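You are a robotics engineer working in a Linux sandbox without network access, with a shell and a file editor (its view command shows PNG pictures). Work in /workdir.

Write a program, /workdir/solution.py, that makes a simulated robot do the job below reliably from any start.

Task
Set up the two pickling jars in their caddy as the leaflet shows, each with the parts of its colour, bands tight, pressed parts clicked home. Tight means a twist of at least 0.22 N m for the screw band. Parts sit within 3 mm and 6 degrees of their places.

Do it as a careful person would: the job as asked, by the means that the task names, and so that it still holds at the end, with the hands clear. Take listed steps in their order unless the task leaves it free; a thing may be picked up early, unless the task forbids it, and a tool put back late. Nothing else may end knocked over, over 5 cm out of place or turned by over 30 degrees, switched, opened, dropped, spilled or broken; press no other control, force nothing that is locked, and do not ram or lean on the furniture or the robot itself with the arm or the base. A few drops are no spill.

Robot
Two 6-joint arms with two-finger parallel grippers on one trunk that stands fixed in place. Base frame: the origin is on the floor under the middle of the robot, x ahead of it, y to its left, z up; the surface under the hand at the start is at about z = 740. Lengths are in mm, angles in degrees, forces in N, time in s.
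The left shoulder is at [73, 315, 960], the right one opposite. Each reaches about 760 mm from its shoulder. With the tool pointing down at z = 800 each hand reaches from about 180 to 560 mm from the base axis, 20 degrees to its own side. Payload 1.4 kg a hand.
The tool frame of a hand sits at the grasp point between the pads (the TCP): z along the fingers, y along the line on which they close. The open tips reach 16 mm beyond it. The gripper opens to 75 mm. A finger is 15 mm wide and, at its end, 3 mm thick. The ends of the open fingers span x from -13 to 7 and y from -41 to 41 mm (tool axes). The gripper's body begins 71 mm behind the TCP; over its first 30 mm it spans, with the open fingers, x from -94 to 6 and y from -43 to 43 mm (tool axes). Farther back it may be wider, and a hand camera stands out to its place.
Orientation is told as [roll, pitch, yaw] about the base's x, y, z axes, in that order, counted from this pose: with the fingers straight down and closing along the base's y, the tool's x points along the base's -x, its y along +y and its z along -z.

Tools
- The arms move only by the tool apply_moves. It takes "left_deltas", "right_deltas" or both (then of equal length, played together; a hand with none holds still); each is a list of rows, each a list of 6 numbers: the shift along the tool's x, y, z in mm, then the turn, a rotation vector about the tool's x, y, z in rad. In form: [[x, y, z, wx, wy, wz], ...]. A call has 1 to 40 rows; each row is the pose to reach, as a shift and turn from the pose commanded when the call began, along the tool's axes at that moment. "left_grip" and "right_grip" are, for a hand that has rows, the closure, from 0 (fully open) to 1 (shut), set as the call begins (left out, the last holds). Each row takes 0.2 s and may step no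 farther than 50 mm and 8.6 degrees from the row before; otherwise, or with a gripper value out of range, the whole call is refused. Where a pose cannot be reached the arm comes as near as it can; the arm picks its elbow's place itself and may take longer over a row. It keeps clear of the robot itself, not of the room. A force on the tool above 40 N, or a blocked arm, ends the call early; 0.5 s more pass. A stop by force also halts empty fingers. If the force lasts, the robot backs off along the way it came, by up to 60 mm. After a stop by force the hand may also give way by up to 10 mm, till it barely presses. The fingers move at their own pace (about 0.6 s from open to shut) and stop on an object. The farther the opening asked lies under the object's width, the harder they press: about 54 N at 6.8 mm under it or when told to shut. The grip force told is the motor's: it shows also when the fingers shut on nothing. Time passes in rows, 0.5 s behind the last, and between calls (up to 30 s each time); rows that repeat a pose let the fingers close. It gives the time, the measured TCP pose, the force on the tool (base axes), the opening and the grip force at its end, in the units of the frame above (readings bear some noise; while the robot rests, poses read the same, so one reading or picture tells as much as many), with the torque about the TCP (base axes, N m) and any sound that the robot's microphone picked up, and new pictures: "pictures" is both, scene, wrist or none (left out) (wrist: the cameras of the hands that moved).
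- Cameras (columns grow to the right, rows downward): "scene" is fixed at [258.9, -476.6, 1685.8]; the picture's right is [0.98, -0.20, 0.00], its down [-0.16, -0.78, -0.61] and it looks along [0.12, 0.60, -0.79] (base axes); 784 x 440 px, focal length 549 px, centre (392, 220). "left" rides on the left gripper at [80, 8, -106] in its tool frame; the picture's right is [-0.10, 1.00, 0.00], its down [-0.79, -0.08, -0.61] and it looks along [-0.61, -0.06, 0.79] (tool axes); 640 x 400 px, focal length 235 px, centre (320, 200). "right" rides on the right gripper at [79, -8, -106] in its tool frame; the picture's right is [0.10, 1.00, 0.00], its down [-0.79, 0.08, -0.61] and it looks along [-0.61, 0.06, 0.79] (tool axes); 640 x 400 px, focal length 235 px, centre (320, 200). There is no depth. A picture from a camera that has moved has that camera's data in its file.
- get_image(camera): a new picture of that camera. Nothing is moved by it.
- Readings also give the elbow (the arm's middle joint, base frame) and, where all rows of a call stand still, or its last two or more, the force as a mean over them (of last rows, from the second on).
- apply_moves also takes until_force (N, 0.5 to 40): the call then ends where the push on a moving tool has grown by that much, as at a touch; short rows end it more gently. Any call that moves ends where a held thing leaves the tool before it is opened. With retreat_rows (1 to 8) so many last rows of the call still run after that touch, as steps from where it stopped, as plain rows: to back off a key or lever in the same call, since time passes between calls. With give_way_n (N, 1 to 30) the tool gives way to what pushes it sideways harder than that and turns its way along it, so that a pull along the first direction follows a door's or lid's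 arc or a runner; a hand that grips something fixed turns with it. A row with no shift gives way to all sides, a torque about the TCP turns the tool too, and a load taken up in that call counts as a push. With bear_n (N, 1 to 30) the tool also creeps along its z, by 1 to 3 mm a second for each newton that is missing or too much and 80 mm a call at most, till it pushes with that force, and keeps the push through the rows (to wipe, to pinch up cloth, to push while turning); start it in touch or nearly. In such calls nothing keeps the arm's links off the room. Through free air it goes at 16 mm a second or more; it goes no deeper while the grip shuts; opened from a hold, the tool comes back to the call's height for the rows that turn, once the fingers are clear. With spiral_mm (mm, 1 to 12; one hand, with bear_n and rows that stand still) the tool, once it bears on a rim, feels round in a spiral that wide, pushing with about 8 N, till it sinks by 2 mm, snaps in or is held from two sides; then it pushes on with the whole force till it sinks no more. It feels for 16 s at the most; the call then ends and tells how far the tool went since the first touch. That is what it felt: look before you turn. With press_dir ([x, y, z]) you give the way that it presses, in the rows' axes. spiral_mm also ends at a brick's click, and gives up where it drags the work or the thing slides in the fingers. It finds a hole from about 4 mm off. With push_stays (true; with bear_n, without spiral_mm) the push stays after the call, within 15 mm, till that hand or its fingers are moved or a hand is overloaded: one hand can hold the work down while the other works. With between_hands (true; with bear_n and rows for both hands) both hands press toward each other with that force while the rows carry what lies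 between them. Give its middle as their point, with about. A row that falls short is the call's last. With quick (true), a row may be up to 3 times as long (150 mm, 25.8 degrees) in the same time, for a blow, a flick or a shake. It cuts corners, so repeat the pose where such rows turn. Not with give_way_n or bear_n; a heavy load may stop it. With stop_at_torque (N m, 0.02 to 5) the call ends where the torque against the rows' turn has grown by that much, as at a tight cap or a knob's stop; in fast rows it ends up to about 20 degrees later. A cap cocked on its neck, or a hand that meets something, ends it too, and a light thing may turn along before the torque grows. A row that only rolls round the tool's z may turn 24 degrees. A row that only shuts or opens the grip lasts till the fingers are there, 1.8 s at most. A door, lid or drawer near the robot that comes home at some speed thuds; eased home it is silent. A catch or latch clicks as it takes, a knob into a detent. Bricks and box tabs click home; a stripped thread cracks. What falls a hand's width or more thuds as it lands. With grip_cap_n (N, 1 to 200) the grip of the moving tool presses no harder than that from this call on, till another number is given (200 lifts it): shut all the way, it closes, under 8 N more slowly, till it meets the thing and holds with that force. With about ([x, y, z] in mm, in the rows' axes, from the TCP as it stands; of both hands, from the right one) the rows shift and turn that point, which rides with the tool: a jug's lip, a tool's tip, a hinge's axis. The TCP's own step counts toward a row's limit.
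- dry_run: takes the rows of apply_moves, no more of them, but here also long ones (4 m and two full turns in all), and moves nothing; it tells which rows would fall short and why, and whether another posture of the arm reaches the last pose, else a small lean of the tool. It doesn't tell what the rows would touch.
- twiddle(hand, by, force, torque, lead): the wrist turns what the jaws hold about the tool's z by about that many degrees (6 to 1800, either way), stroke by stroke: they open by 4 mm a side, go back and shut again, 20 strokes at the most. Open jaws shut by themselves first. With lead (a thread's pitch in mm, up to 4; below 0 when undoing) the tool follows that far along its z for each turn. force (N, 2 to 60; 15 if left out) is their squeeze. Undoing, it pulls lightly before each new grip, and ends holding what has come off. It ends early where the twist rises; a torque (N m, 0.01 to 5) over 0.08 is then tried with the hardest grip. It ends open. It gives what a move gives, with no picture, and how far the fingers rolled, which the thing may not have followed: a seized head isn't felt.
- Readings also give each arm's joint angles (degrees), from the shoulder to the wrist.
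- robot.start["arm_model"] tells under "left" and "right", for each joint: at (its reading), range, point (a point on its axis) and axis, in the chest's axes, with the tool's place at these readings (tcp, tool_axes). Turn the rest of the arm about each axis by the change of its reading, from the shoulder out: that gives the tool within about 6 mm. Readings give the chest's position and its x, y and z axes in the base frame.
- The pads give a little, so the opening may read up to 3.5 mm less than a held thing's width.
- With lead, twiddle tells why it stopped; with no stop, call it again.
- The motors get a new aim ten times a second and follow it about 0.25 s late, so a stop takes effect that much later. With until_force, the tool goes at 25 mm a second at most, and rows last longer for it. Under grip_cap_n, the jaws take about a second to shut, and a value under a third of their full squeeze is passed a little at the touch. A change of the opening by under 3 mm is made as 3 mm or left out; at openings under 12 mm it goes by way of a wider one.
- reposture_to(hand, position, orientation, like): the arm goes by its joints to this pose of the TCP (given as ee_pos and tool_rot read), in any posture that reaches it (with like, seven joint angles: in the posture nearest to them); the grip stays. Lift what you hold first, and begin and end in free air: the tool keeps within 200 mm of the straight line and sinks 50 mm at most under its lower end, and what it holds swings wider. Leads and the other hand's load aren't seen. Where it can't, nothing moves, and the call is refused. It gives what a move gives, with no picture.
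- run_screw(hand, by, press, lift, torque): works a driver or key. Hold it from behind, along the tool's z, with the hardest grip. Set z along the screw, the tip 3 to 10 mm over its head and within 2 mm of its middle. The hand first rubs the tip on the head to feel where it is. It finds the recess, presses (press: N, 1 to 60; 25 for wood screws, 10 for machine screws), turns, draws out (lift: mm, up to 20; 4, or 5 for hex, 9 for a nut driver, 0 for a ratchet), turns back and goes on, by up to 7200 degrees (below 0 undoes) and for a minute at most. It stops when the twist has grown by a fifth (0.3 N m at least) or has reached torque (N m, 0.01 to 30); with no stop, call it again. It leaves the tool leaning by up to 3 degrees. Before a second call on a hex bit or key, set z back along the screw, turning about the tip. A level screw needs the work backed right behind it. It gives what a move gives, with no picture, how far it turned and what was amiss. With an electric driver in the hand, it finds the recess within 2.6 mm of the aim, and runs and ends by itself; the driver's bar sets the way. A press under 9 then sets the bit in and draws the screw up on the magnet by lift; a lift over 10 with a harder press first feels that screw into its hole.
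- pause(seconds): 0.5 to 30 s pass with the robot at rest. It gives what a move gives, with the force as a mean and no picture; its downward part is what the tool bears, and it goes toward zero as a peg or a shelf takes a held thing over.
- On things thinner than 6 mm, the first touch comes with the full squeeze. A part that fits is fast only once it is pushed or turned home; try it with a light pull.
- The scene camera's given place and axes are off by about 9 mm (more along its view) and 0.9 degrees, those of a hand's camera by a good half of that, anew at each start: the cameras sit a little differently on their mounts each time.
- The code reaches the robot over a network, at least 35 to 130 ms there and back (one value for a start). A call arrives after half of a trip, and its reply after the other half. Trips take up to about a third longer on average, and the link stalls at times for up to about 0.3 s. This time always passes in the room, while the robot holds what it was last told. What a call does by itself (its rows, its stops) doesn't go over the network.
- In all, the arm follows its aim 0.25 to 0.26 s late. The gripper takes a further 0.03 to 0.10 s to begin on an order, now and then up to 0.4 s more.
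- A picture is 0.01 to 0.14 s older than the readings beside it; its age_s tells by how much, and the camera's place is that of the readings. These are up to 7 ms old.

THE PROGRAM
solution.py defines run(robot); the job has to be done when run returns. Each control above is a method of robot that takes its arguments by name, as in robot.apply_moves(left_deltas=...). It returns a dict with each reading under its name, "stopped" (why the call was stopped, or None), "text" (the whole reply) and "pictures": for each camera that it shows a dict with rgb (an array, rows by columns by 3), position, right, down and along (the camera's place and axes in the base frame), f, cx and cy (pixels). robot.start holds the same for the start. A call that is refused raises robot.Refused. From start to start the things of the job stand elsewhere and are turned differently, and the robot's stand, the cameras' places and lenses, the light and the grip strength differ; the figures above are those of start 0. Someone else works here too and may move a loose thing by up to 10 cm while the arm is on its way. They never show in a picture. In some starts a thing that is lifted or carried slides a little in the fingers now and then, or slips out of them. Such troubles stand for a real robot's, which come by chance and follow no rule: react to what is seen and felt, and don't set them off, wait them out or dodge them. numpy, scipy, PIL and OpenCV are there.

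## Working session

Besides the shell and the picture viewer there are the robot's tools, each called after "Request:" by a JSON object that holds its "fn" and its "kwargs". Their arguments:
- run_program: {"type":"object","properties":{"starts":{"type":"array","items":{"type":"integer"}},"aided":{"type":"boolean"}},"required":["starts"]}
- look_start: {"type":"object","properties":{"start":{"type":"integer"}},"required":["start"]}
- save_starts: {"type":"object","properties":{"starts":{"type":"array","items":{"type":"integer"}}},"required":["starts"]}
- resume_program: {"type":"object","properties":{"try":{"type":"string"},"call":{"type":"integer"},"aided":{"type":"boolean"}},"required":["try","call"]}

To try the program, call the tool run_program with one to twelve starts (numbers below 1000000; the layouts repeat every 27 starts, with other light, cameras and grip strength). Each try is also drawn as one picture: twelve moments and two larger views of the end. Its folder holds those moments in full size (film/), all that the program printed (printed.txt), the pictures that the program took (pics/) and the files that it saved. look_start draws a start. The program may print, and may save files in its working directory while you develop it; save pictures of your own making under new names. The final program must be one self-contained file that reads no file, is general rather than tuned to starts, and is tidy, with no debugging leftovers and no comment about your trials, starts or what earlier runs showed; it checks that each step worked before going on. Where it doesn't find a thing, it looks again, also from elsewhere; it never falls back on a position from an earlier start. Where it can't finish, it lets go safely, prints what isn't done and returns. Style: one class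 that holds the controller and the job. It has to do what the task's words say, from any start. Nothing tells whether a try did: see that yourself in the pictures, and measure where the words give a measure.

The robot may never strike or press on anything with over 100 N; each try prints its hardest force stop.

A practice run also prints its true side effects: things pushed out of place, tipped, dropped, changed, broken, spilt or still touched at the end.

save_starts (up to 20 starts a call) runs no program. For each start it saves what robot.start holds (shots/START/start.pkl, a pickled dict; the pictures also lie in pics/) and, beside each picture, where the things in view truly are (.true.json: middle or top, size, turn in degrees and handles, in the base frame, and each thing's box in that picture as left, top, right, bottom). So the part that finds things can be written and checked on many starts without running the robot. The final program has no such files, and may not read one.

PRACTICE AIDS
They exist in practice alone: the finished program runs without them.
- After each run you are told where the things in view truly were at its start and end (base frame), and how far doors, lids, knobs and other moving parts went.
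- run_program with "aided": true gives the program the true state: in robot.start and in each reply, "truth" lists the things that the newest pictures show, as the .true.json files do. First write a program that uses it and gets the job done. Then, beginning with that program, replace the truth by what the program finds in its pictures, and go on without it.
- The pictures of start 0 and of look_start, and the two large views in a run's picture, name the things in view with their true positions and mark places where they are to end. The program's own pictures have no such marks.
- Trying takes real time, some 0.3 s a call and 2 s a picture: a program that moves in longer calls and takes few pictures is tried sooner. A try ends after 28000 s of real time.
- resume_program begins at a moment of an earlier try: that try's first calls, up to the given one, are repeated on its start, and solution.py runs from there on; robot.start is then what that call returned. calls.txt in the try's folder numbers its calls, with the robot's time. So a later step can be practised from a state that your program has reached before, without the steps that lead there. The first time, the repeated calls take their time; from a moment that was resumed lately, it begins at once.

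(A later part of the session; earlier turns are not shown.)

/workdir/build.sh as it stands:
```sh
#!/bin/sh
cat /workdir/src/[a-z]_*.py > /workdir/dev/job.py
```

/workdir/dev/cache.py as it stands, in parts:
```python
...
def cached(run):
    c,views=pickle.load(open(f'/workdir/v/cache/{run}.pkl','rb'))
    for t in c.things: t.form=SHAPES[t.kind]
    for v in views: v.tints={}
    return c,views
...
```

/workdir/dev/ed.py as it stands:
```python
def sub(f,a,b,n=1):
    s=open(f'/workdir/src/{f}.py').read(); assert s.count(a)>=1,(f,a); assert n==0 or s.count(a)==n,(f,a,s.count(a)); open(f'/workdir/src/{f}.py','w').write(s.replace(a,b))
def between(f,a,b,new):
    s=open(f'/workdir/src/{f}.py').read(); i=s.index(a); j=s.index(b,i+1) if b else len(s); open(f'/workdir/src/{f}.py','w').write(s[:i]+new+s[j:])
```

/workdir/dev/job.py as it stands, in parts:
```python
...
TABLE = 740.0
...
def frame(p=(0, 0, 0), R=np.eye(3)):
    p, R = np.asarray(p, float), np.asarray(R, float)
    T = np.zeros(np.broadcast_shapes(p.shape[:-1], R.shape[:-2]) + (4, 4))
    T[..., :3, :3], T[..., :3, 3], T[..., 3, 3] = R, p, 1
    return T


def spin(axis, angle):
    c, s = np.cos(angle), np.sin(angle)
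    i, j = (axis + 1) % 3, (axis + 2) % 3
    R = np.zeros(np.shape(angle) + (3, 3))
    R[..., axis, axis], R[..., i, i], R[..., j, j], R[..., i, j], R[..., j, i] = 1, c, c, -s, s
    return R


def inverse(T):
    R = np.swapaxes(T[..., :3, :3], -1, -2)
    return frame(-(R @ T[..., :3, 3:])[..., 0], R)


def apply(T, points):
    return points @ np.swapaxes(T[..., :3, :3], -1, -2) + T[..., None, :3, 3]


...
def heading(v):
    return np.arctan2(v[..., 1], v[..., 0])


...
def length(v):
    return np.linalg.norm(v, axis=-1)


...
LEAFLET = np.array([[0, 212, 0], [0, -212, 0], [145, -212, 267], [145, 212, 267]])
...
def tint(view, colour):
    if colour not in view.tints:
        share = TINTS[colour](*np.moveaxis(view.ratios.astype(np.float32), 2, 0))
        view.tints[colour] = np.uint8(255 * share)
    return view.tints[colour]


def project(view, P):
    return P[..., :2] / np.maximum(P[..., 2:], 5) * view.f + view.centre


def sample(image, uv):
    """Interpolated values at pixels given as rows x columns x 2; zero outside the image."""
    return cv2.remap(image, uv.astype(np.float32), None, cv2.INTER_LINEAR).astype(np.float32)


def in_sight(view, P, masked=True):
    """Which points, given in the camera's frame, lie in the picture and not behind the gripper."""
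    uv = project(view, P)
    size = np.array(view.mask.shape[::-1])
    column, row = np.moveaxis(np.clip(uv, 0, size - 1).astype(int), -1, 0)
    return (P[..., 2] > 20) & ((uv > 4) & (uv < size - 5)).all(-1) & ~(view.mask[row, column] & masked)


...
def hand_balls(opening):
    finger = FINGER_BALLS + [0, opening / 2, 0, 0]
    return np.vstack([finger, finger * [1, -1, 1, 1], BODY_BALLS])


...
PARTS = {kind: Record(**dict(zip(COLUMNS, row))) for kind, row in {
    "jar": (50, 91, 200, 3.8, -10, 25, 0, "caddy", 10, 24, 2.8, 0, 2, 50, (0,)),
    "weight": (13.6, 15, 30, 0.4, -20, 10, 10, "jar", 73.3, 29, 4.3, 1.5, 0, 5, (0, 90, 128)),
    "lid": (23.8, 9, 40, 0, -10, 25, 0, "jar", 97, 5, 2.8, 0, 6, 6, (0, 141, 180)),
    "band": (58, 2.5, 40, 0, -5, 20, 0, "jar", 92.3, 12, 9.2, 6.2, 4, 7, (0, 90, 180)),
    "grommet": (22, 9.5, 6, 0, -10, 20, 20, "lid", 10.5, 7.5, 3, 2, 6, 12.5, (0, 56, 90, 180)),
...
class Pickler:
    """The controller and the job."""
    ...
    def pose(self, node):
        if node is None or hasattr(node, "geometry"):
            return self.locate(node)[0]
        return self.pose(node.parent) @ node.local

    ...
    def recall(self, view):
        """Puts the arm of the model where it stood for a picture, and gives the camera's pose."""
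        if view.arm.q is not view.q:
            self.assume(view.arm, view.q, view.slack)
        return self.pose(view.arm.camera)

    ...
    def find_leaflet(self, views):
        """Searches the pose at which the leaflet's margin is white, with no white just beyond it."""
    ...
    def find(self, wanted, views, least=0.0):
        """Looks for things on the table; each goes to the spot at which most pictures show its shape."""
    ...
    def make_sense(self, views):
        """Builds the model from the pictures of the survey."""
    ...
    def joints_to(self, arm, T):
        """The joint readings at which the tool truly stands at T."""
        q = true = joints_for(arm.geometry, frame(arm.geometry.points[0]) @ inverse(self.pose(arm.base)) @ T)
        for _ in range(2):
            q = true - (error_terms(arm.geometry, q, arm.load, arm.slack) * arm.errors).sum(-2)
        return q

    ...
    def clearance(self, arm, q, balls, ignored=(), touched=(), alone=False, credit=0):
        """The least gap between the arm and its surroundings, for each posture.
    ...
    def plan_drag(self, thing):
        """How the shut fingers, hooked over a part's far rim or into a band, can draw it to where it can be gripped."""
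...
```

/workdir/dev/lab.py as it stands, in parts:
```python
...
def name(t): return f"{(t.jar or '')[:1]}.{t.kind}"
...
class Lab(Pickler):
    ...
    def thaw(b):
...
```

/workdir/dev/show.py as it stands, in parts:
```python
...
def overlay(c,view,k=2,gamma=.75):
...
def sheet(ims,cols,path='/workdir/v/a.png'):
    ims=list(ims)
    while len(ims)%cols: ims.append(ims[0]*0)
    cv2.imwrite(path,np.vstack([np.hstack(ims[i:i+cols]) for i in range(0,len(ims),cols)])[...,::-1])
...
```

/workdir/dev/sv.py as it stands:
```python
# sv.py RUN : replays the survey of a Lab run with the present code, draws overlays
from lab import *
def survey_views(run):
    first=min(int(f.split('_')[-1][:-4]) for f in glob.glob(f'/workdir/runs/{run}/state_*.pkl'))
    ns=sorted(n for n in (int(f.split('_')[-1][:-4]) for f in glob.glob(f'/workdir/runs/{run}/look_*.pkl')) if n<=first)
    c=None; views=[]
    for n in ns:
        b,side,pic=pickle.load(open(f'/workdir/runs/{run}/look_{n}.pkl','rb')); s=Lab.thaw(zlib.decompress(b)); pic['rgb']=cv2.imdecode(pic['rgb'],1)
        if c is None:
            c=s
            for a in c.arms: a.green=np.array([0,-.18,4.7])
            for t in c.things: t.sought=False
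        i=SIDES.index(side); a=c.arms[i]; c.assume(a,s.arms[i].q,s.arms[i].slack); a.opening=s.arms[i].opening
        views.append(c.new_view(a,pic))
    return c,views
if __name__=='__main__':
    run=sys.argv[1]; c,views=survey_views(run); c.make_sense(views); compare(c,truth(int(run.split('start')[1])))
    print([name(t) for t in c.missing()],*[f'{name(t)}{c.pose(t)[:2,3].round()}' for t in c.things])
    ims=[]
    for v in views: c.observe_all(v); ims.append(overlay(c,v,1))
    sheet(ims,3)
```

```bash
cd /workdir/dev; cat cache.py; cat show.py | head -40; cat > t_lf.py <<'E'
from lab import *
rows=[]
for run in sorted(glob.glob('/workdir/runs/0[45]*_start*')):
    st=sorted(glob.glob(run+'/state_*.pkl'),key=lambda p:int(p.split('_')[-1][:-4]))
    if not st: continue
    try: c=Lab.thaw(open(st[0],'rb').read())
    except Exception as e: continue
    if c.leaflet is None: continue
    s=int(run.split('start')[-1].split('_')[0]); L=c.leaflet; C=c.pose(c.caddy)
    rows.append((s%27,s,L[:2,3].round(),np.degrees(heading(L[:3,0])).round(1),C[:2,3].round(),(L-C)[:2,3].round(),np.degrees(heading(c.table_edges[:,:2])).round(1)))
for r in sorted(rows,key=lambda r:r[:2]): print(*r)
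E
python t_lf.py
```

```text
# cache.py RUN.. : replays surveys and keeps model + views for quick tests
from sv import *
os.makedirs('/workdir/v/cache',exist_ok=True)
def cached(run):
    c,views=pickle.load(open(f'/workdir/v/cache/{run}.pkl','rb'))
    for t in c.things: t.form=SHAPES[t.kind]
    for v in views: v.tints={}
    return c,views
if __name__=='__main__':
  for run in sys.argv[1:]:
    c,views=survey_views(run); views=views[:12]; c.make_sense(views)
    for v in views: v.tints={}
    pickle.dump((c,views),open(f'/workdir/v/cache/{run}.pkl','wb'))
import numpy as np, cv2, json, glob
import job; from job import *
np.set_printoptions(precision=2,suppress=True,linewidth=200)
def overlay(c,view,k=2,gamma=.75):
    cam=c.recall(view); im=cv2.resize((255*(view.rgb/255.)**gamma).astype(np.uint8),None,fx=k,fy=k,interpolation=cv2.INTER_CUBIC)
    def dots(uv,col):
        for p in uv: cv2.circle(im,tuple(np.rint((p+.5)*k-.5).astype(int).tolist()),1 if k>2 else 0,col,-1)
    for t in c.things+([view.arm.fingers] if view.opening>74 else []):
        if getattr(t,'known',True):
            A=inverse(cam)@c.pose(t); eye=inverse(A)[:3,3]
            X,_=edges(view,t.form,A); ok=c.visible(view,t,X,A)
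            dots(project(view,apply(A,X[ok])),{True:(0,255,255),False:(255,0,0),None:(255,255,0)}[getattr(t,'seen',True)])
    if c.leaflet is not None:
        X=np.vstack([np.linspace(a,b,50) for a,b in zip(LEAFLET,np.roll(LEAFLET,1,0))]); P=apply(inverse(cam)@c.leaflet,X); dots(project(view,P[in_sight(view,P)]),(0,0,255))
    X=MAP[abs(c.on_table(MAP))<5] if len(c.table_edges) else MAP[0,:0]; P=apply(inverse(cam),X); dots(project(view,P[in_sight(view,P)]),(255,0,255))
    return np.ascontiguousarray(im[::-1,::-1])
def sheet(ims,cols,path='/workdir/v/a.png'):
    ims=list(ims)
    while len(ims)%cols: ims.append(ims[0]*0)
    cv2.imwrite(path,np.vstack([np.hstack(ims[i:i+cols]) for i in range(0,len(ims),cols)])[...,::-1])
NAMES={'jar caddy':('caddy',None),'cabbage jar':('jar','purple'),'carrot jar':('jar','orange'),'pickle weight':('weight',None),'float bell':('bell',None),'wooden tamper':('tamper',None),'screw band':('band',None),'airlock rest':('block',None)}
for col in COLOURS:
    for n,k in (('jar lid','lid'),('grommet','grommet'),('airlock','airlock'),('dust cap','cap')): NAMES[f'{col} {n}']=(k,col)
def truth(start):
    out={}
    for f in glob.glob(f'/workdir/shots/{start%27}/pics/*.true.json'):
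        for t in json.load(open(f))['things']: out[(t['name'],tuple(t['centre']))]=t
    return list(out.values())
def compare(c,things):
    A=[];B=[];N=[];Y=[]
    for t in things:
        if t['name'] not in NAMES: print('??',t['name']); continue
        cand=[x for x in c.things if x.known and (x.kind,None if x.kind in PLAIN else x.jar)==NAMES[t['name']]]
        if not cand: print('MISSING',t['name'],t['centre']); continue
        mids=[apply(c.pose(x),x.form.middle[None])[0] for x in cand]; i=np.argmin([length(m-t['centre']) for m in mids])
        if length(mids[i]-t['centre'])>45: print('WRONG',t['name'],t['centre'],mids[i]); continue
        A.append(mids[i]);B.append(t['centre']);N.append(t['name']); T=c.pose(cand[i])
        if cand[i].kind in('jar','caddy','airlock'): Y.append((t['name'],np.degrees(heading(-T[:3,2] if cand[i].kind=='airlock' else T[:3,0]))-t['yaw'],cand[i].faces.round(1).tolist() if cand[i].kind=='jar' else ''))
    A=np.array(A)[:,:2]@[1,1j];B=np.array(B)[:,:2]@[1,1j]; a=np.angle(np.sum((B-B.mean())*np.conj(A-A.mean()))); E=abs((A-A.mean())*np.exp(1j*a)-(B-B.mean()))
    print(f'  shift {abs(A.mean()-B.mean()):.1f} rot {np.degrees(a):.2f} rms {np.sqrt((E**2).mean()):.2f} max {E.max():.1f} {N[E.argmax()]};',*[f'{n.split()[0][:3]}.{n.split()[-1][:3]} {(y+np.degrees(a)+180)%360-180:.0f}{f}' for n,y,f in Y])
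0 108 [636. 113.] 7.2 [459. 171.] [177. -58.] [179.4 -90.6  -0.6  89.4]
0 135 [644. 105.] 7.7 [468. 168.] [176. -63.] [179. -91.  -1.  89.]
1 109 [ 699. -105.] -5.2 [497. -58.] [202. -48.] [ 90. 180. -90.   0.]
1 109 [ 699. -105.] -5.2 [495. -58.] [204. -48.] [ 90. 180. -90.   0.]
1 136 [700. -98.] -6.2 [496. -56.] [204. -42.] [ 90. 180. -90.   0.]
2 110 [680. 179.] 12.8 [463. 207.] [217. -28.] [ 90. 180. -90.   0.]
3 111 [ 769. -211.] 2.9 [ 556. -192.] [213. -19.] [  91.3 -178.7  -88.7    1.3]
4 112 [678.  -2.] 14.8 [450.  15.] [228. -17.] [  90.6 -179.4  -89.4    0.6]
5 113 [638. -78.] 3.6 [446. -84.] [193.   6.] [  90.6 -179.4  -89.4    0.6]
6 114 [ 717. -228.] 4.0 [ 553. -207.] [164. -21.] [ 90. 180. -90.   0.]
7 115 [ 655. -263.] 1.0 [ 434. -174.] [221. -89.] [ 90. 180. -90.   0.]
7 115 [ 655. -263.] 1.0 [ 433. -174.] [222. -89.] [ 90. 180. -90.   0.]
8 116 [725. 211.] -3.4 [509. 253.] [215. -43.] [180. -90.   0.  90.]
9 117 [ 674. -189.] -7.8 [ 466. -155.] [208. -34.] [179.4 -90.6  -0.6  89.4]
10 91 [617. 138.] -3.8 [365. 170.] [252. -32.] [180. -90.   0.  90.]
10 118 [619. 138.] -3.7 [368. 169.] [251. -32.] [ 90. 180. -90.   0.]
10 145 [620. 135.] -3.7 [368. 168.] [251. -33.] [ 90. 180. -90.   0.]
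10 172 [618. 143.] -4.6 [367. 170.] [251. -27.] [ 90. 180. -90.   0.]
11 92 [684.   2.] -2.2 [495. -99.] [188. 101.] [180. -90.   0.  90.]
11 119 [700.   8.] -1.5 [510. -94.] [190. 101.] [  90.7 -179.3  -89.3    0.7]
12 93 [ 596. -226.] -1.8 [ 429. -121.] [ 167. -105.] [  91. -179.  -89.    1.]
12 120 [ 590. -231.] -2.9 [ 425. -125.] [ 165. -107.] [  90.6 -179.4  -89.4    0.6]
13 94 [731. -49.] -1.1 [515. -91.] [216.  42.] [180. -90.   0.  90.]
13 121 [733. -46.] -2.1 [519. -93.] [214.  47.] [180. -90.   0.  90.]
14 95 [667. 322.] 1.4 [504. 202.] [163. 120.] [180. -90.   0.  90.]
14 122 [662. 325.] 1.2 [500. 203.] [162. 123.] [179.4 -90.6  -0.6  89.4]
15 96 [ 683. -213.] -1.5 [ 561. -148.] [122. -65.] [ 90. 180. -90.   0.]
15 123 [ 684. -159.] -4.4 [ 561. -149.] [123.  -9.] [180. -90.   0.  90.]
16 97 [ 651. -201.] 3.7 [ 476. -244.] [174.  43.] [ 90. 180. -90.   0.]
16 124 [ 649. -203.] 2.9 [ 473. -245.] [176.  42.] [180. -90.   0.  90.]
17 98 [650. -45.] -1.0 [448. -56.] [202.  11.] [ 90. 180. -90.   0.]
17 125 [654. -46.] -2.1 [455. -58.] [200.  12.] [179.4 -90.6  -0.6  89.4]
18 99 [ 719. -160.] 8.2 [ 478. -141.] [240. -19.] [  91. -179.  -89.    1.]
18 126 [ 711. -150.] 3.6 [472. -74.] [239. -77.] [  90.5 -179.5  -89.5    0.5]
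19 100 [ 668. -117.] 5.9 [371. -33.] [296. -85.] [ 90. 180. -90.   0.]
19 127 [ 673. -113.] 6.4 [378. -32.] [295. -81.] [ 90. 180. -90.   0.]
20 101 [709. -62.] 10.3 [455. -40.] [254. -23.] [  90.8 -179.2  -89.2    0.8]
20 101 [709. -62.] 10.3 [455. -40.] [254. -23.] [  90.8 -179.2  -89.2    0.8]
20 128 [708. -52.] 11.6 [450. -36.] [258. -16.] [  90.7 -179.3  -89.3    0.7]
21 102 [657. -60.] 5.8 [437. -72.] [220.  12.] [180. -90.   0.  90.]
21 129 [654. -59.] 6.4 [436. -72.] [218.  13.] [ 90. 180. -90.   0.]
22 103 [701. -23.] 2.8 [ 519. -105.] [182.  82.] [179.4 -90.6  -0.6  89.4]
22 130 [696. -19.] 2.9 [ 513. -102.] [183.  84.] [180. -90.   0.  90.]
23 104 [ 696. -139.] -2.6 [ 540. -115.] [156. -24.] [179.4 -90.6  -0.6  89.4]
23 104 [ 696. -139.] -2.6 [ 539. -115.] [157. -24.] [179.4 -90.6  -0.6  89.4]
23 131 [ 702. -138.] -1.8 [ 545. -112.] [156. -26.] [ 90. 180. -90.   0.]
24 105 [ 734. -209.] -11.0 [ 541. -251.] [194.  41.] [180. -90.   0.  90.]
24 132 [ 727. -208.] -9.9 [ 534. -246.] [193.  38.] [ 90. 180. -90.   0.]
25 79 [753. -16.] -4.9 [609. -55.] [144.  38.] [180. -90.   0.  90.]
25 106 [757.  -9.] -4.9 [612. -51.] [145.  43.] [ 90. 180. -90.   0.]
25 133 [753.  32.] -4.1 [607. -53.] [145.  85.] [ 90. 180. -90.   0.]
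26 107 [ 777. -251.] -6.3 [ 565. -202.] [212. -50.] [179.1 -90.9  -0.9  89.1]
26 134 [ 778. -256.] -4.5 [ 565. -202.] [213. -54.] [179.5 -90.5  -0.5  89.5]
```

```bash
cd /workdir/dev; cat sv.py | head -30; cat > t_lf2.py <<'E'
from cache import *
run=sys.argv[1]
c,views=survey_views(run); views=views[:14]; c.make_sense(views)
print(len(views),c.leaflet[:3,3])
for v in views: v.tints={}
pickle.dump((c,views),open(f'/workdir/v/cache/{run}.pkl','wb'))
ims=[]
for v in views:
    P=apply(inverse(c.recall(v))@c.leaflet,LEAFLET.mean(0)[None]); 
    if P[0,2]>0: ims.append(overlay(c,v,1)); ims.append(np.repeat(np.uint8(tint(v,'white'))[::-1,::-1,None],3,2))
sheet([cv2.resize(i,None,fx=.75,fy=.75) for i in ims[:24]],4)
E
python t_lf2.py 050_start133
```

```text
# sv.py RUN : replays the survey of a Lab run with the present code, draws overlays
from lab import *
def survey_views(run):
    first=min(int(f.split('_')[-1][:-4]) for f in glob.glob(f'/workdir/runs/{run}/state_*.pkl'))
    ns=sorted(n for n in (int(f.split('_')[-1][:-4]) for f in glob.glob(f'/workdir/runs/{run}/look_*.pkl')) if n<=first)
    c=None; views=[]
    for n in ns:
        b,side,pic=pickle.load(open(f'/workdir/runs/{run}/look_{n}.pkl','rb')); s=Lab.thaw(zlib.decompress(b)); pic['rgb']=cv2.imdecode(pic['rgb'],1)
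        if c is None:
            c=s
            for a in c.arms: a.green=np.array([0,-.18,4.7])
            for t in c.things: t.sought=False
        i=SIDES.index(side); a=c.arms[i]; c.assume(a,s.arms[i].q,s.arms[i].slack); a.opening=s.arms[i].opening
        views.append(c.new_view(a,pic))
    return c,views
if __name__=='__main__':
    run=sys.argv[1]; c,views=survey_views(run); c.make_sense(views); compare(c,truth(int(run.split('start')[1])))
    print([name(t) for t in c.missing()],*[f'{name(t)}{c.pose(t)[:2,3].round()}' for t in c.things])
    ims=[]
    for v in views: c.observe_all(v); ims.append(overlay(c,v,1))
    sheet(ims,3)
14 [752.83  32.03 740.  ]
```

View /workdir/v/a.png

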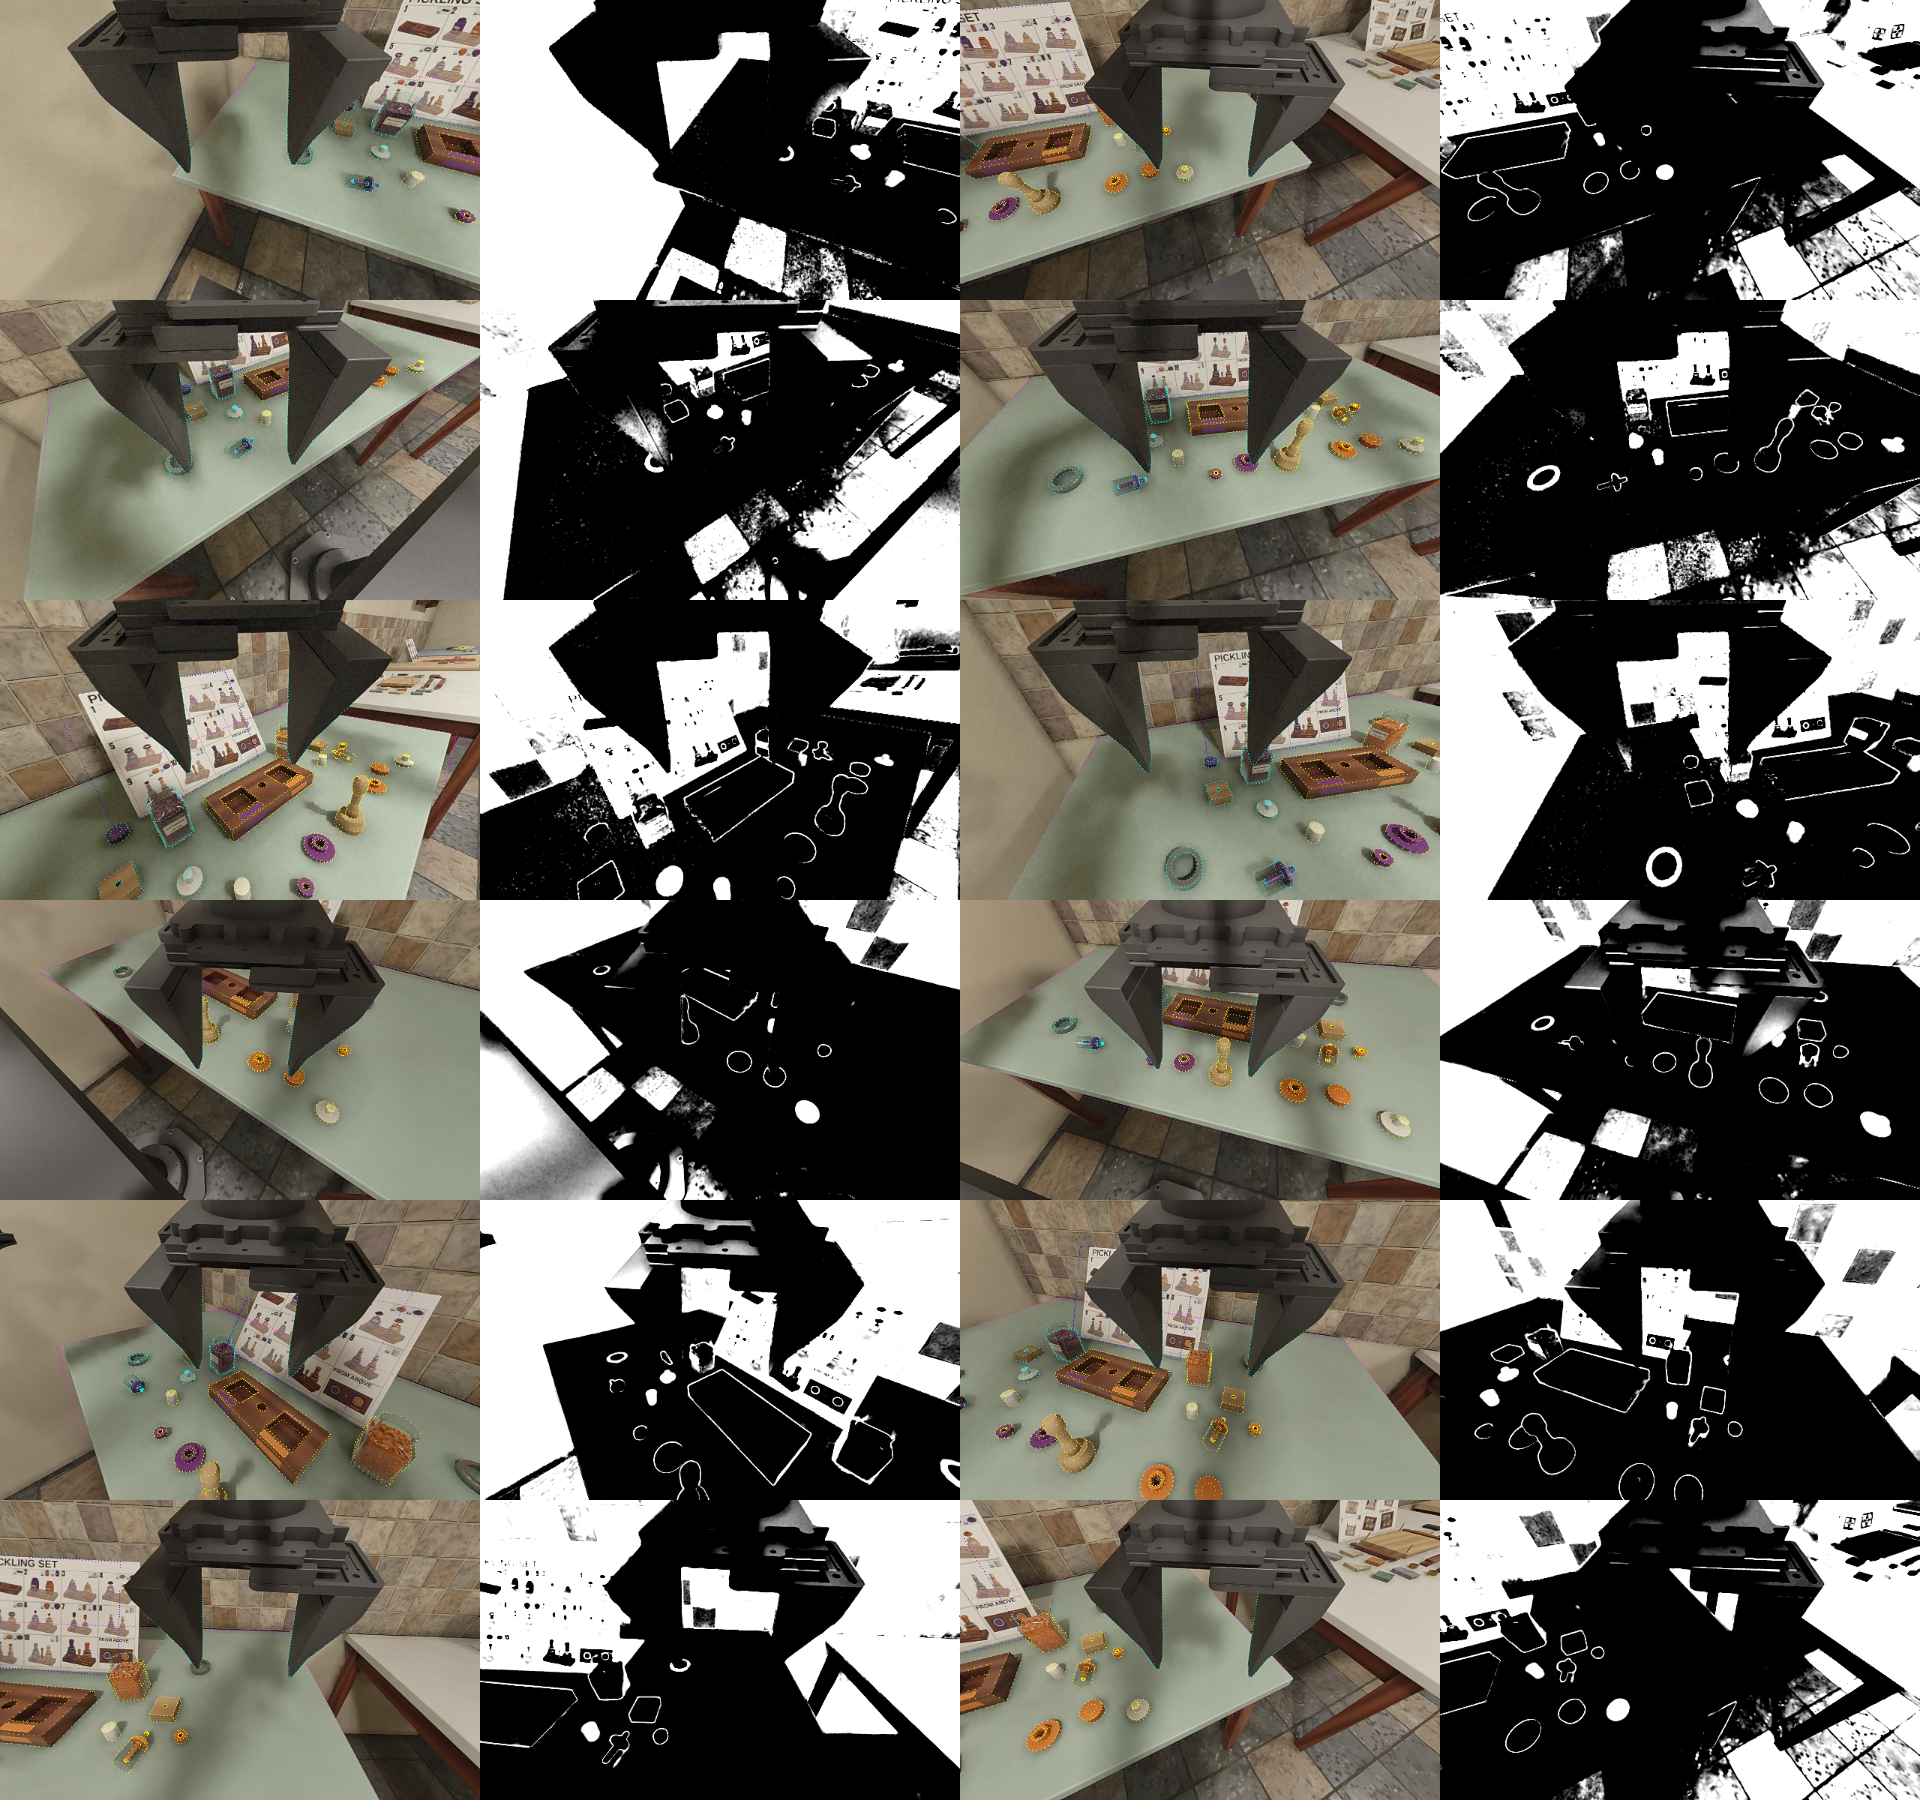

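```bash
cd /workdir/dev; ls ../v/cache | tr '\n' ' '; sed -n 1,75p ../src/c_vision.py
```

```text
024_start13.pkl 024_start19.pkl 024_start25.pkl 025_start0.pkl 025_start1.pkl 025_start2.pkl 025_start3.pkl 025_start4.pkl 025_start5.pkl 025_start6.pkl 025_start7.pkl 026_start10.pkl 026_start11.pkl 026_start12.pkl 026_start14.pkl 026_start15.pkl 026_start16.pkl 026_start8.pkl 026_start9.pkl 027_start17.pkl 027_start18.pkl 027_start20.pkl 027_start21.pkl 027_start22.pkl 027_start23.pkl 027_start24.pkl 027_start26.pkl 028_start28.pkl 028_start29.pkl 028_start32.pkl 028_start33.pkl 028_start34.pkl 028_start35.pkl 028_start37.pkl 028_start46.pkl 039_start79.pkl 039_start80.pkl 039_start81.pkl 039_start82.pkl 039_start83.pkl 039_start84.pkl 039_start85.pkl 039_start86.pkl 039_start87.pkl 039_start88.pkl 039_start89.pkl 039_start90.pkl 041_start100.pkl 041_start101.pkl 041_start102.pkl 041_start91.pkl 041_start92.pkl 041_start93.pkl 041_start94.pkl 041_start95.pkl 041_start96.pkl 041_start97.pkl 041_start98.pkl 041_start99.pkl 050_start133.pkl 
# ---------------------------------------------------------------- pictures

def unshaded(r, b, l):
    """The colour ratios without the warm cast that shade gives."""
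    shade = np.clip(-l, 0, 1.3)
    return r - 0.08 * shade, b + 0.17 * shade, l


def greenness(r, b, l):
    return ramp(r, 0.06, 0.03) * ramp(b, 0.15, 0.08)


def whiteness(r, b, l):
    """White in full light, in deep shade or overexposed."""
    shaded = ramp(l, -1.6, -1.3) * ramp(r, 0.08, 0.12) * ramp(b, 0.1, 0.05)
    plain = ramp(r, 0.02, 0.06) * ramp(b, -0.19, -0.11) * np.maximum(ramp(l, -0.7, -0.4), shaded)
    return ramp(r, 0.38, 0.3) * np.maximum(plain, ramp(b, 0.05, 0.09) * ramp(l, 0.06, 0.14))


# How far a pixel is of a colour, from its log red/green, log blue/green and log brightness,
# each counted from that of the table.
TINTS = {
    "table": greenness,
    "ground": lambda r, b, l: greenness(*unshaded(r, b, l)),
    "purple": lambda r, b, l: ramp(np.minimum(r, b), 0.1, 0.4),
    "orange": lambda r, b, l: ramp(np.minimum(r - 0.1, -b), 0.15, 0.45),
    "carrot": lambda r, b, l: ramp(r, 0.15, 0.35) * ramp(b, -0.05, -0.2),
    "cabbage": lambda r, b, l: ramp(r, 0.1, 0.3) * ramp(b, -0.05, 0.1),
    "brown": lambda r, b, l: ramp(r, 0.25, 0.45),
    "wood": lambda r, b, l: ramp(r, 0.1, 0.22) * ramp(r, 0.55, 0.45) * ramp(b, -0.1, -0.22),
    "white": lambda r, b, l: whiteness(*unshaded(r, b, l)),
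    "dark": lambda r, b, l: ramp(l, -0.6, -1.0) * ramp(r, 0.0, 0.05) * ramp(r, 0.4, 0.3),
    "metal": lambda r, b, l: ramp(r, 0.03, 0.11) * ramp(r, 0.45, 0.35) * ramp(abs(b), 0.3, 0.2),
}


def develop(view, green):
    """Gives a view its colour ratios, counted from the table's colour nearby; returns the table's mean colour."""
    logs = np.log(cv2.GaussianBlur(view.rgb.astype(np.float32), (0, 0), 0.7) + 4)
    ratios = np.dstack([logs[..., 0] - logs[..., 1], logs[..., 2] - logs[..., 1], logs.mean(2)])
    lit = ~view.mask & (view.rgb[..., 1] > 24)
    greenest = min(np.percentile(ratios[..., 0] + ~lit, 3), green[0] + 0.05)
    table = lit & (ratios[..., 0] < greenest + 0.05) & (abs(ratios[..., 1] - green[1]) < 0.2)
    if table.sum() > 4000:
        green = np.median(ratios[table], axis=0)
    ratios -= green
    for _ in range(5):
        table = lit & (ratios[..., 0] < 0.035) & (abs(ratios[..., 1]) < 0.2)
        small = cv2.resize(np.dstack([ratios * table[..., None], table]).astype(np.float32), None,
                           fx=0.125, fy=0.125, interpolation=cv2.INTER_AREA)
        small = cv2.GaussianBlur(small, (0, 0), 2.5)
        ratios -= cv2.resize(small[..., :3] / (small[..., 3:] + 0.1), table.shape[::-1])
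    view.ratios, view.tints = ratios.astype(np.float16), {}
    return green


def tint(view, colour):
    if colour not in view.tints:
        share = TINTS[colour](*np.moveaxis(view.ratios.astype(np.float32), 2, 0))
        view.tints[colour] = np.uint8(255 * share)
    return view.tints[colour]


def project(view, P):
    return P[..., :2] / np.maximum(P[..., 2:], 5) * view.f + view.centre


def sample(image, uv):
    """Interpolated values at pixels given as rows x columns x 2; zero outside the image."""
    return cv2.remap(image, uv.astype(np.float32), None, cv2.INTER_LINEAR).astype(np.float32)


def in_sight(view, P, masked=True):
    """Which points, given in the camera's frame, lie in the picture and not behind the gripper."""
```

```bash
cd /workdir/dev; python - <<'E'
from ed import *
between('e_model','    def find_leaflet(self, views):','    def find(self, wanted','''    def find_leaflet(self, views):
        """Searches the pose at which the leaflet's margin is white, and paler than what lies just beyond it."""
        across, up = LEAFLET[0] - LEAFLET[1], LEAFLET[2] - LEAFLET[1]
        u, v = np.array([(a, b) for a, b in product(np.linspace(0, 1, 7), repeat=2) if a in (0, 1) or b == 0]).T[:, :, None]
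        inward = (1 - 2 * u) * across / length(across) + (1 - 2 * v) * up / length(up)
        cameras = [np.float32(inverse(self.recall(view))) for view in views]
        best, spans = np.array([750, self.pose(self.caddy)[1, 3], 0]), np.array([300, 360, 0.6])
        for count, gap in ((25, 30), (9, 14), (9, 8), (9, 5)):
            grid = best + spans * np.array(list(product(np.linspace(-1, 1, count), repeat=3)))
            poses = frame(np.c_[grid[:, :2], np.full(len(grid), TABLE)], spin(2, grid[:, 2]))
            borders = [np.float32(apply(poses, LEAFLET[1] + u * across + v * up + inset * inward)) for inset in (gap, -gap)]
            score = np.zeros(len(grid))
            for view, camera in zip(views, cameras):
                image = np.dstack([tint(view, "white"), view.rgb[..., 2]])
                inner, outer = (apply(camera, border) for border in borders)
                margin, beyond = (sample(image, project(view, P)) for P in (inner, outer))
                paler = np.clip(np.log((margin[..., 1] + 4) / (beyond[..., 1] + 4)), -0.4, 0.4)
                score += (in_sight(view, inner) * in_sight(view, outer) * (margin[..., 0] * (1 + 4 * paler) - beyond[..., 0])).sum(1)
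            best, spans = grid[score.argmax()], spans * 3 / (count - 1)
        self.leaflet = poses[score.argmax()]

''')
E
../build.sh; cat > t_lf3.py <<'E'
from cache import *
runs=[os.path.basename(p)[:-4] for p in glob.glob('/workdir/v/cache/*')]
runs.sort(key=lambda r:(int(r.split('start')[1])%27,r))
for run in runs[int(sys.argv[1])::2]:
    c,views=cached(run); old=c.leaflet.copy(); t=time.process_time(); c.find_leaflet(views); C=c.pose(c.caddy)
    f=lambda L:f"{(L-C)[:2,3].round()} {np.degrees(heading(L[:3,0])):.1f}"
    print(int(run.split('start')[1])%27,run,'old',f(old),'new',f(c.leaflet),f'{time.process_time()-t:.1f}s',flush=True)
E
(python t_lf3.py 0 > A.txt &  python t_lf3.py 1 > B.txt; wait); cat A.txt B.txt | sort -n
```

```text
0 025_start0 old [173. -50.] 7.7 new [177. -56.] 7.1 0.9s
0 039_start81 old [176. -58.] 7.0 new [178. -57.] 7.2 0.9s
1 025_start1 old [203. -49.] -6.3 new [205. -46.] -5.4 1.0s
1 028_start28 old [202. -51.] -5.4 new [203. -50.] -3.3 0.9s
1 039_start82 old [202. -43.] -4.8 new [204. -49.] -4.3 0.9s
2 025_start2 old [215. -23.] 14.0 new [219. -29.] 13.3 0.8s
2 028_start29 old [214. -21.] 12.8 new [217. -29.] 13.1 0.9s
2 039_start83 old [218. -28.] 12.7 new [218. -28.] 12.8 1.0s
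3 025_start3 old [213. -28.] 2.6 new [230. -69.] 8.2 0.9s
3 039_start84 old [213. -20.] 2.9 new [216. -23.] 4.9 0.9s
4 025_start4 old [225. -13.] 15.4 new [229. -18.] 14.8 1.0s
4 039_start85 old [227. -14.] 15.1 new [229. -16.] 15.7 0.9s
5 025_start5 old [194.   6.] 1.9 new [196.   8.] 3.0 1.0s
5 028_start32 old [193.   3.] 1.7 new [195.   7.] 2.9 0.9s
5 039_start86 old [194.  11.] 2.6 new [195.   8.] 2.7 0.8s
6 025_start6 old [164. -27.] 4.4 new [163. -26.] 5.2 0.9s
6 028_start33 old [163. -28.] 4.0 new [165. -26.] 5.3 0.9s
6 039_start87 old [163. -23.] 3.6 new [164. -26.] 5.6 0.9s
7 025_start7 old [221. -92.] 0.8 new [224. -91.] 2.4 0.9s
7 028_start34 old [220. -96.] 1.7 new [224. -90.] 2.3 0.9s
7 039_start88 old [221. -90.] 1.2 new [224. -90.] 1.8 1.0s
8 026_start8 old [213. -47.] -3.8 new [216. -41.] -3.5 1.0s
8 028_start35 old [214. -48.] -3.2 new [216. -41.] -3.0 0.9s
8 039_start89 old [215. -41.] -3.5 new [216. -40.] -3.7 1.0s
9 026_start9 old [211. -19.] -6.5 new [213. -32.] -5.8 1.0s
9 039_start90 old [206. -31.] -7.1 new [211. -32.] -6.3 1.0s
10 026_start10 old [251. -30.] -2.9 new [252. -32.] -4.1 1.0s
10 028_start37 old [253. -27.] -3.4 new [252. -30.] -3.9 1.0s
10 041_start91 old [251. -32.] -3.6 new [252. -30.] -4.0 0.9s
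11 026_start11 old [188. 104.] -0.6 new [191. 102.] -2.2 1.0s
11 041_start92 old [188. 101.] -2.2 new [192. 100.] -2.0 1.0s
12 026_start12 old [ 164. -102.] -2.2 new [ 164. -105.] -3.5 1.0s
12 041_start93 old [ 167. -105.] -1.8 new [ 170. -103.] -3.0 0.9s
13 024_start13 old [215.  50.] 0.4 new [216.  43.] -0.6 0.9s
13 041_start94 old [216.  42.] -1.1 new [215.  44.] -0.8 1.0s
14 026_start14 old [164. 129.] 1.2 new [164. 123.] 0.5 0.9s
14 041_start95 old [163. 120.] 1.4 new [164. 126.] 0.5 0.9s
15 026_start15 old [119. -57.] -1.7 new [122. -66.] -1.4 0.9s
15 041_start96 old [122. -65.] -1.5 new [125. -70.] -1.6 1.0s
16 026_start16 old [176.  41.] 2.7 new [176.  40.] 3.3 0.9s
16 041_start97 old [174.  43.] 3.7 new [177.  41.] 3.9 1.0s
17 027_start17 old [203.   8.] -2.5 new [203.  11.] -1.5 0.9s
17 041_start98 old [202.  11.] -1.0 new [204.  12.] -1.2 1.0s
18 027_start18 old [238. -24.] 5.8 new [238. -20.] 6.6 0.9s
18 041_start99 old [240. -19.] 8.2 new [240. -20.] 7.3 1.0s
19 024_start19 old [296. -91.] 5.1 new [297. -87.] 6.2 0.9s
19 028_start46 old [296. -96.] 5.5 new [296. -87.] 6.2 1.0s
19 041_start100 old [296. -85.] 5.9 new [297. -86.] 6.7 1.0s
20 027_start20 old [247. -16.] 10.4 new [254. -23.] 10.5 1.0s
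20 041_start101 old [254. -23.] 10.3 new [258. -25.] 10.9 1.0s
21 027_start21 old [223.   4.] 6.1 new [221.  11.] 6.8 1.0s
21 041_start102 old [221.  12.] 6.1 new [221.  11.] 6.5 1.0s
22 027_start22 old [181.  89.] 3.3 new [185.  86.] 2.3 0.9s
23 027_start23 old [155. -34.] -2.1 new [159. -25.] -2.3 1.0s
24 027_start24 old [194.  33.] -10.5 new [197.  37.] -9.9 0.8s
25 024_start25 old [143.  29.] -1.2 new [143.  37.] -0.7 0.8s
25 039_start79 old [142.  38.] -4.9 new [145.  36.] -1.3 0.8s
25 050_start133 old [145.  85.] -4.1 new [145.  34.] -0.8 0.9s
26 027_start26 old [211. -46.] -5.1 new [214. -52.] -6.1 0.8s
26 039_start80 old [210. -49.] -6.0 new [213. -51.] -5.6 0.8s
```

```bash
cd /workdir/dev; python - <<'E'
from ed import *
sub('e_model','((25, 30), (9, 14), (9, 8), (9, 5))','((25, 30), (17, 14), (13, 8), (13, 5))')
sub('e_model','spans * 3 / (count - 1)','spans * 6 / (count - 1)')
E
../build.sh; cat A.txt B.txt | sort -n > old.txt; (python t_lf3.py 0 > A.txt &  python t_lf3.py 1 > B.txt; wait); cat A.txt B.txt | sort -n | sed 's/old.*new//' | paste - - - | cut -c1-200
```

```text
0 025_start0  [177. -57.] 7.3 1.0s	0 039_start81  [179. -57.] 7.3 1.0s	1 025_start1  [205. -46.] -5.5 1.0s
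1 028_start28  [205. -46.] -4.1 1.0s	1 039_start82  [204. -49.] -4.2 1.0s	2 025_start2  [219. -29.] 13.4 1.0s
2 028_start29  [217. -26.] 12.6 1.0s	2 039_start83  [217. -29.] 13.2 1.0s	3 025_start3  [212. -21.] 3.0 1.0s
3 039_start84  [212. -21.] 3.4 1.0s	4 025_start4  [229. -19.] 15.3 1.0s	4 039_start85  [229. -16.] 15.6 1.0s
5 025_start5  [195.   8.] 3.0 1.0s	5 028_start32  [194.   8.] 2.7 1.0s	5 039_start86  [196.   8.] 2.8 1.0s
6 025_start6  [164. -24.] 5.5 1.0s	6 028_start33  [165. -26.] 5.3 1.0s	6 039_start87  [163. -26.] 5.3 1.0s
7 025_start7  [224. -91.] 2.3 1.0s	7 028_start34  [222. -88.] 2.1 1.0s	7 039_start88  [222. -88.] 1.8 1.0s
8 026_start8  [215. -40.] -3.8 1.0s	8 028_start35  [217. -39.] -3.4 1.0s	8 039_start89  [218. -39.] -3.4 1.0s
9 026_start9  [212. -30.] -6.0 1.0s	9 039_start90  [209. -33.] -6.4 1.0s	10 026_start10  [252. -32.] -4.0 1.0s
10 028_start37  [252. -30.] -4.1 1.0s	10 041_start91  [251. -29.] -4.3 1.0s	11 026_start11  [191. 101.] -1.9 1.0s
11 041_start92  [192. 101.] -2.3 0.9s	12 026_start12  [ 166. -106.] -2.9 1.0s	12 041_start93  [ 167. -103.] -2.4 1.0s
13 024_start13  [215.  43.] -0.7 1.0s	13 041_start94  [215.  44.] -0.9 1.0s	14 026_start14  [163. 121.] 0.6 0.9s
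14 041_start95  [163. 124.] 0.6 1.0s	15 026_start15  [124. -66.] -1.3 1.0s	15 041_start96  [124. -68.] -1.8 1.1s
16 026_start16  [175.  40.] 3.3 1.1s	16 041_start97  [177.  43.] 3.8 1.1s	17 027_start17  [203.  11.] -1.6 1.2s
17 041_start98  [205.  11.] -1.3 1.2s	18 027_start18  [239. -20.] 6.3 1.2s	18 041_start99  [240. -20.] 7.3 1.1s
19 024_start19  [298. -87.] 6.2 1.1s	19 028_start46  [298. -87.] 6.4 1.1s	19 041_start100  [297. -87.] 6.7 1.2s
20 027_start20  [254. -22.] 10.3 1.2s	20 041_start101  [257. -25.] 11.0 1.2s	21 027_start21  [221.  11.] 6.8 1.2s
21 041_start102  [221.  11.] 6.4 1.2s	22 027_start22  [184.  87.] 2.3 1.2s	23 027_start23  [157. -24.] -2.4 1.2s
24 027_start24  [197.  36.] -9.8 1.2s	25 024_start25  [144.  37.] -0.9 1.2s	25 039_start79  [144.  36.] -1.1 1.2s
25 050_start133  [146.  33.] -0.5 1.4s	26 027_start26  [212. -52.] -6.1 1.2s	26 039_start80  [213. -52.] -5.4 1.2s
```

```bash
cd /workdir/dev; cat > t_dr2.py <<'E'
from cache import *
for run in ('050_start133','024_start25','039_start79'):
    c,views=cached(run); c.find_leaflet(views); c.quiet=True
    for a in c.arms:
        a.geometry.limits[2,0]=np.radians(-71)
        a.shunned=[]
    c.shyness=0
    for t in c.things:
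        for k,v in dict(threaded=False,clearest=0,upset=False,snags=0,righting=False,width=PARTS[t.kind].width if t.kind in PARTS else 0).items(): t.__dict__.setdefault(k,v)
    for nm in ('p.cap','o.band'):
      thing=next(t for t in c.things if name(t)==nm and t.known) if nm!='o.band' else max((t for t in c.things if t.kind=='band'),key=lambda t:t.local[0,3])
      b=Pickler.plan_drag(c,thing)
      print(run,nm,c.pose(thing)[:3,3],b.cost,getattr(b,'shift',None))
      if np.isfinite(b.cost):
        T=c.pose(thing)@b.touch; q=c.joints_to(b.arm,T); print(np.degrees(q).round(),c.clearance(b.arm,q,hand_balls(0),[thing],[None],alone=True))
E
python t_dr2.py
```

```text
050_start133 p.cap [746.75 239.07 739.99] 16.486671253140877 [-56.36  20.59  -0.  ]
[ -1.  84. -53. -76. -33. -98.] 12.816038944171453
050_start133 o.band [490.09 349.94 740.06] 2.2397704936756586 [-29.8   -3.46  -0.  ]
[ 14.  36.  28. -80.  -4.  85.] 45.0
024_start25 p.cap [744.67 247.6  739.99] 17.322450299419746 [-42.45  14.93  -0.  ]
[ -1.  86. -55. -75. -33. -98.] 11.831395189252078
024_start25 o.band [ 782.92 -389.71  740.03] 18.831385197568398 [-59.43  -8.27  -0.  ]
[ -7.  82. -51. -78.  10.  81.] 25.611640265390747
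039_start79 p.cap [750.52 238.31 739.99] 16.372192011075313 [-56.34  20.62  -0.  ]
[ -1.  84. -52. -76. -33. -98.] 11.462477630055815
039_start79 o.band [ 786.7  -399.32  739.98] 67.78581940777259 [-29.76  -3.77  -0.  ]
[ -7.  82. -45. -88.  11.  80.] 25.599202214291893
```

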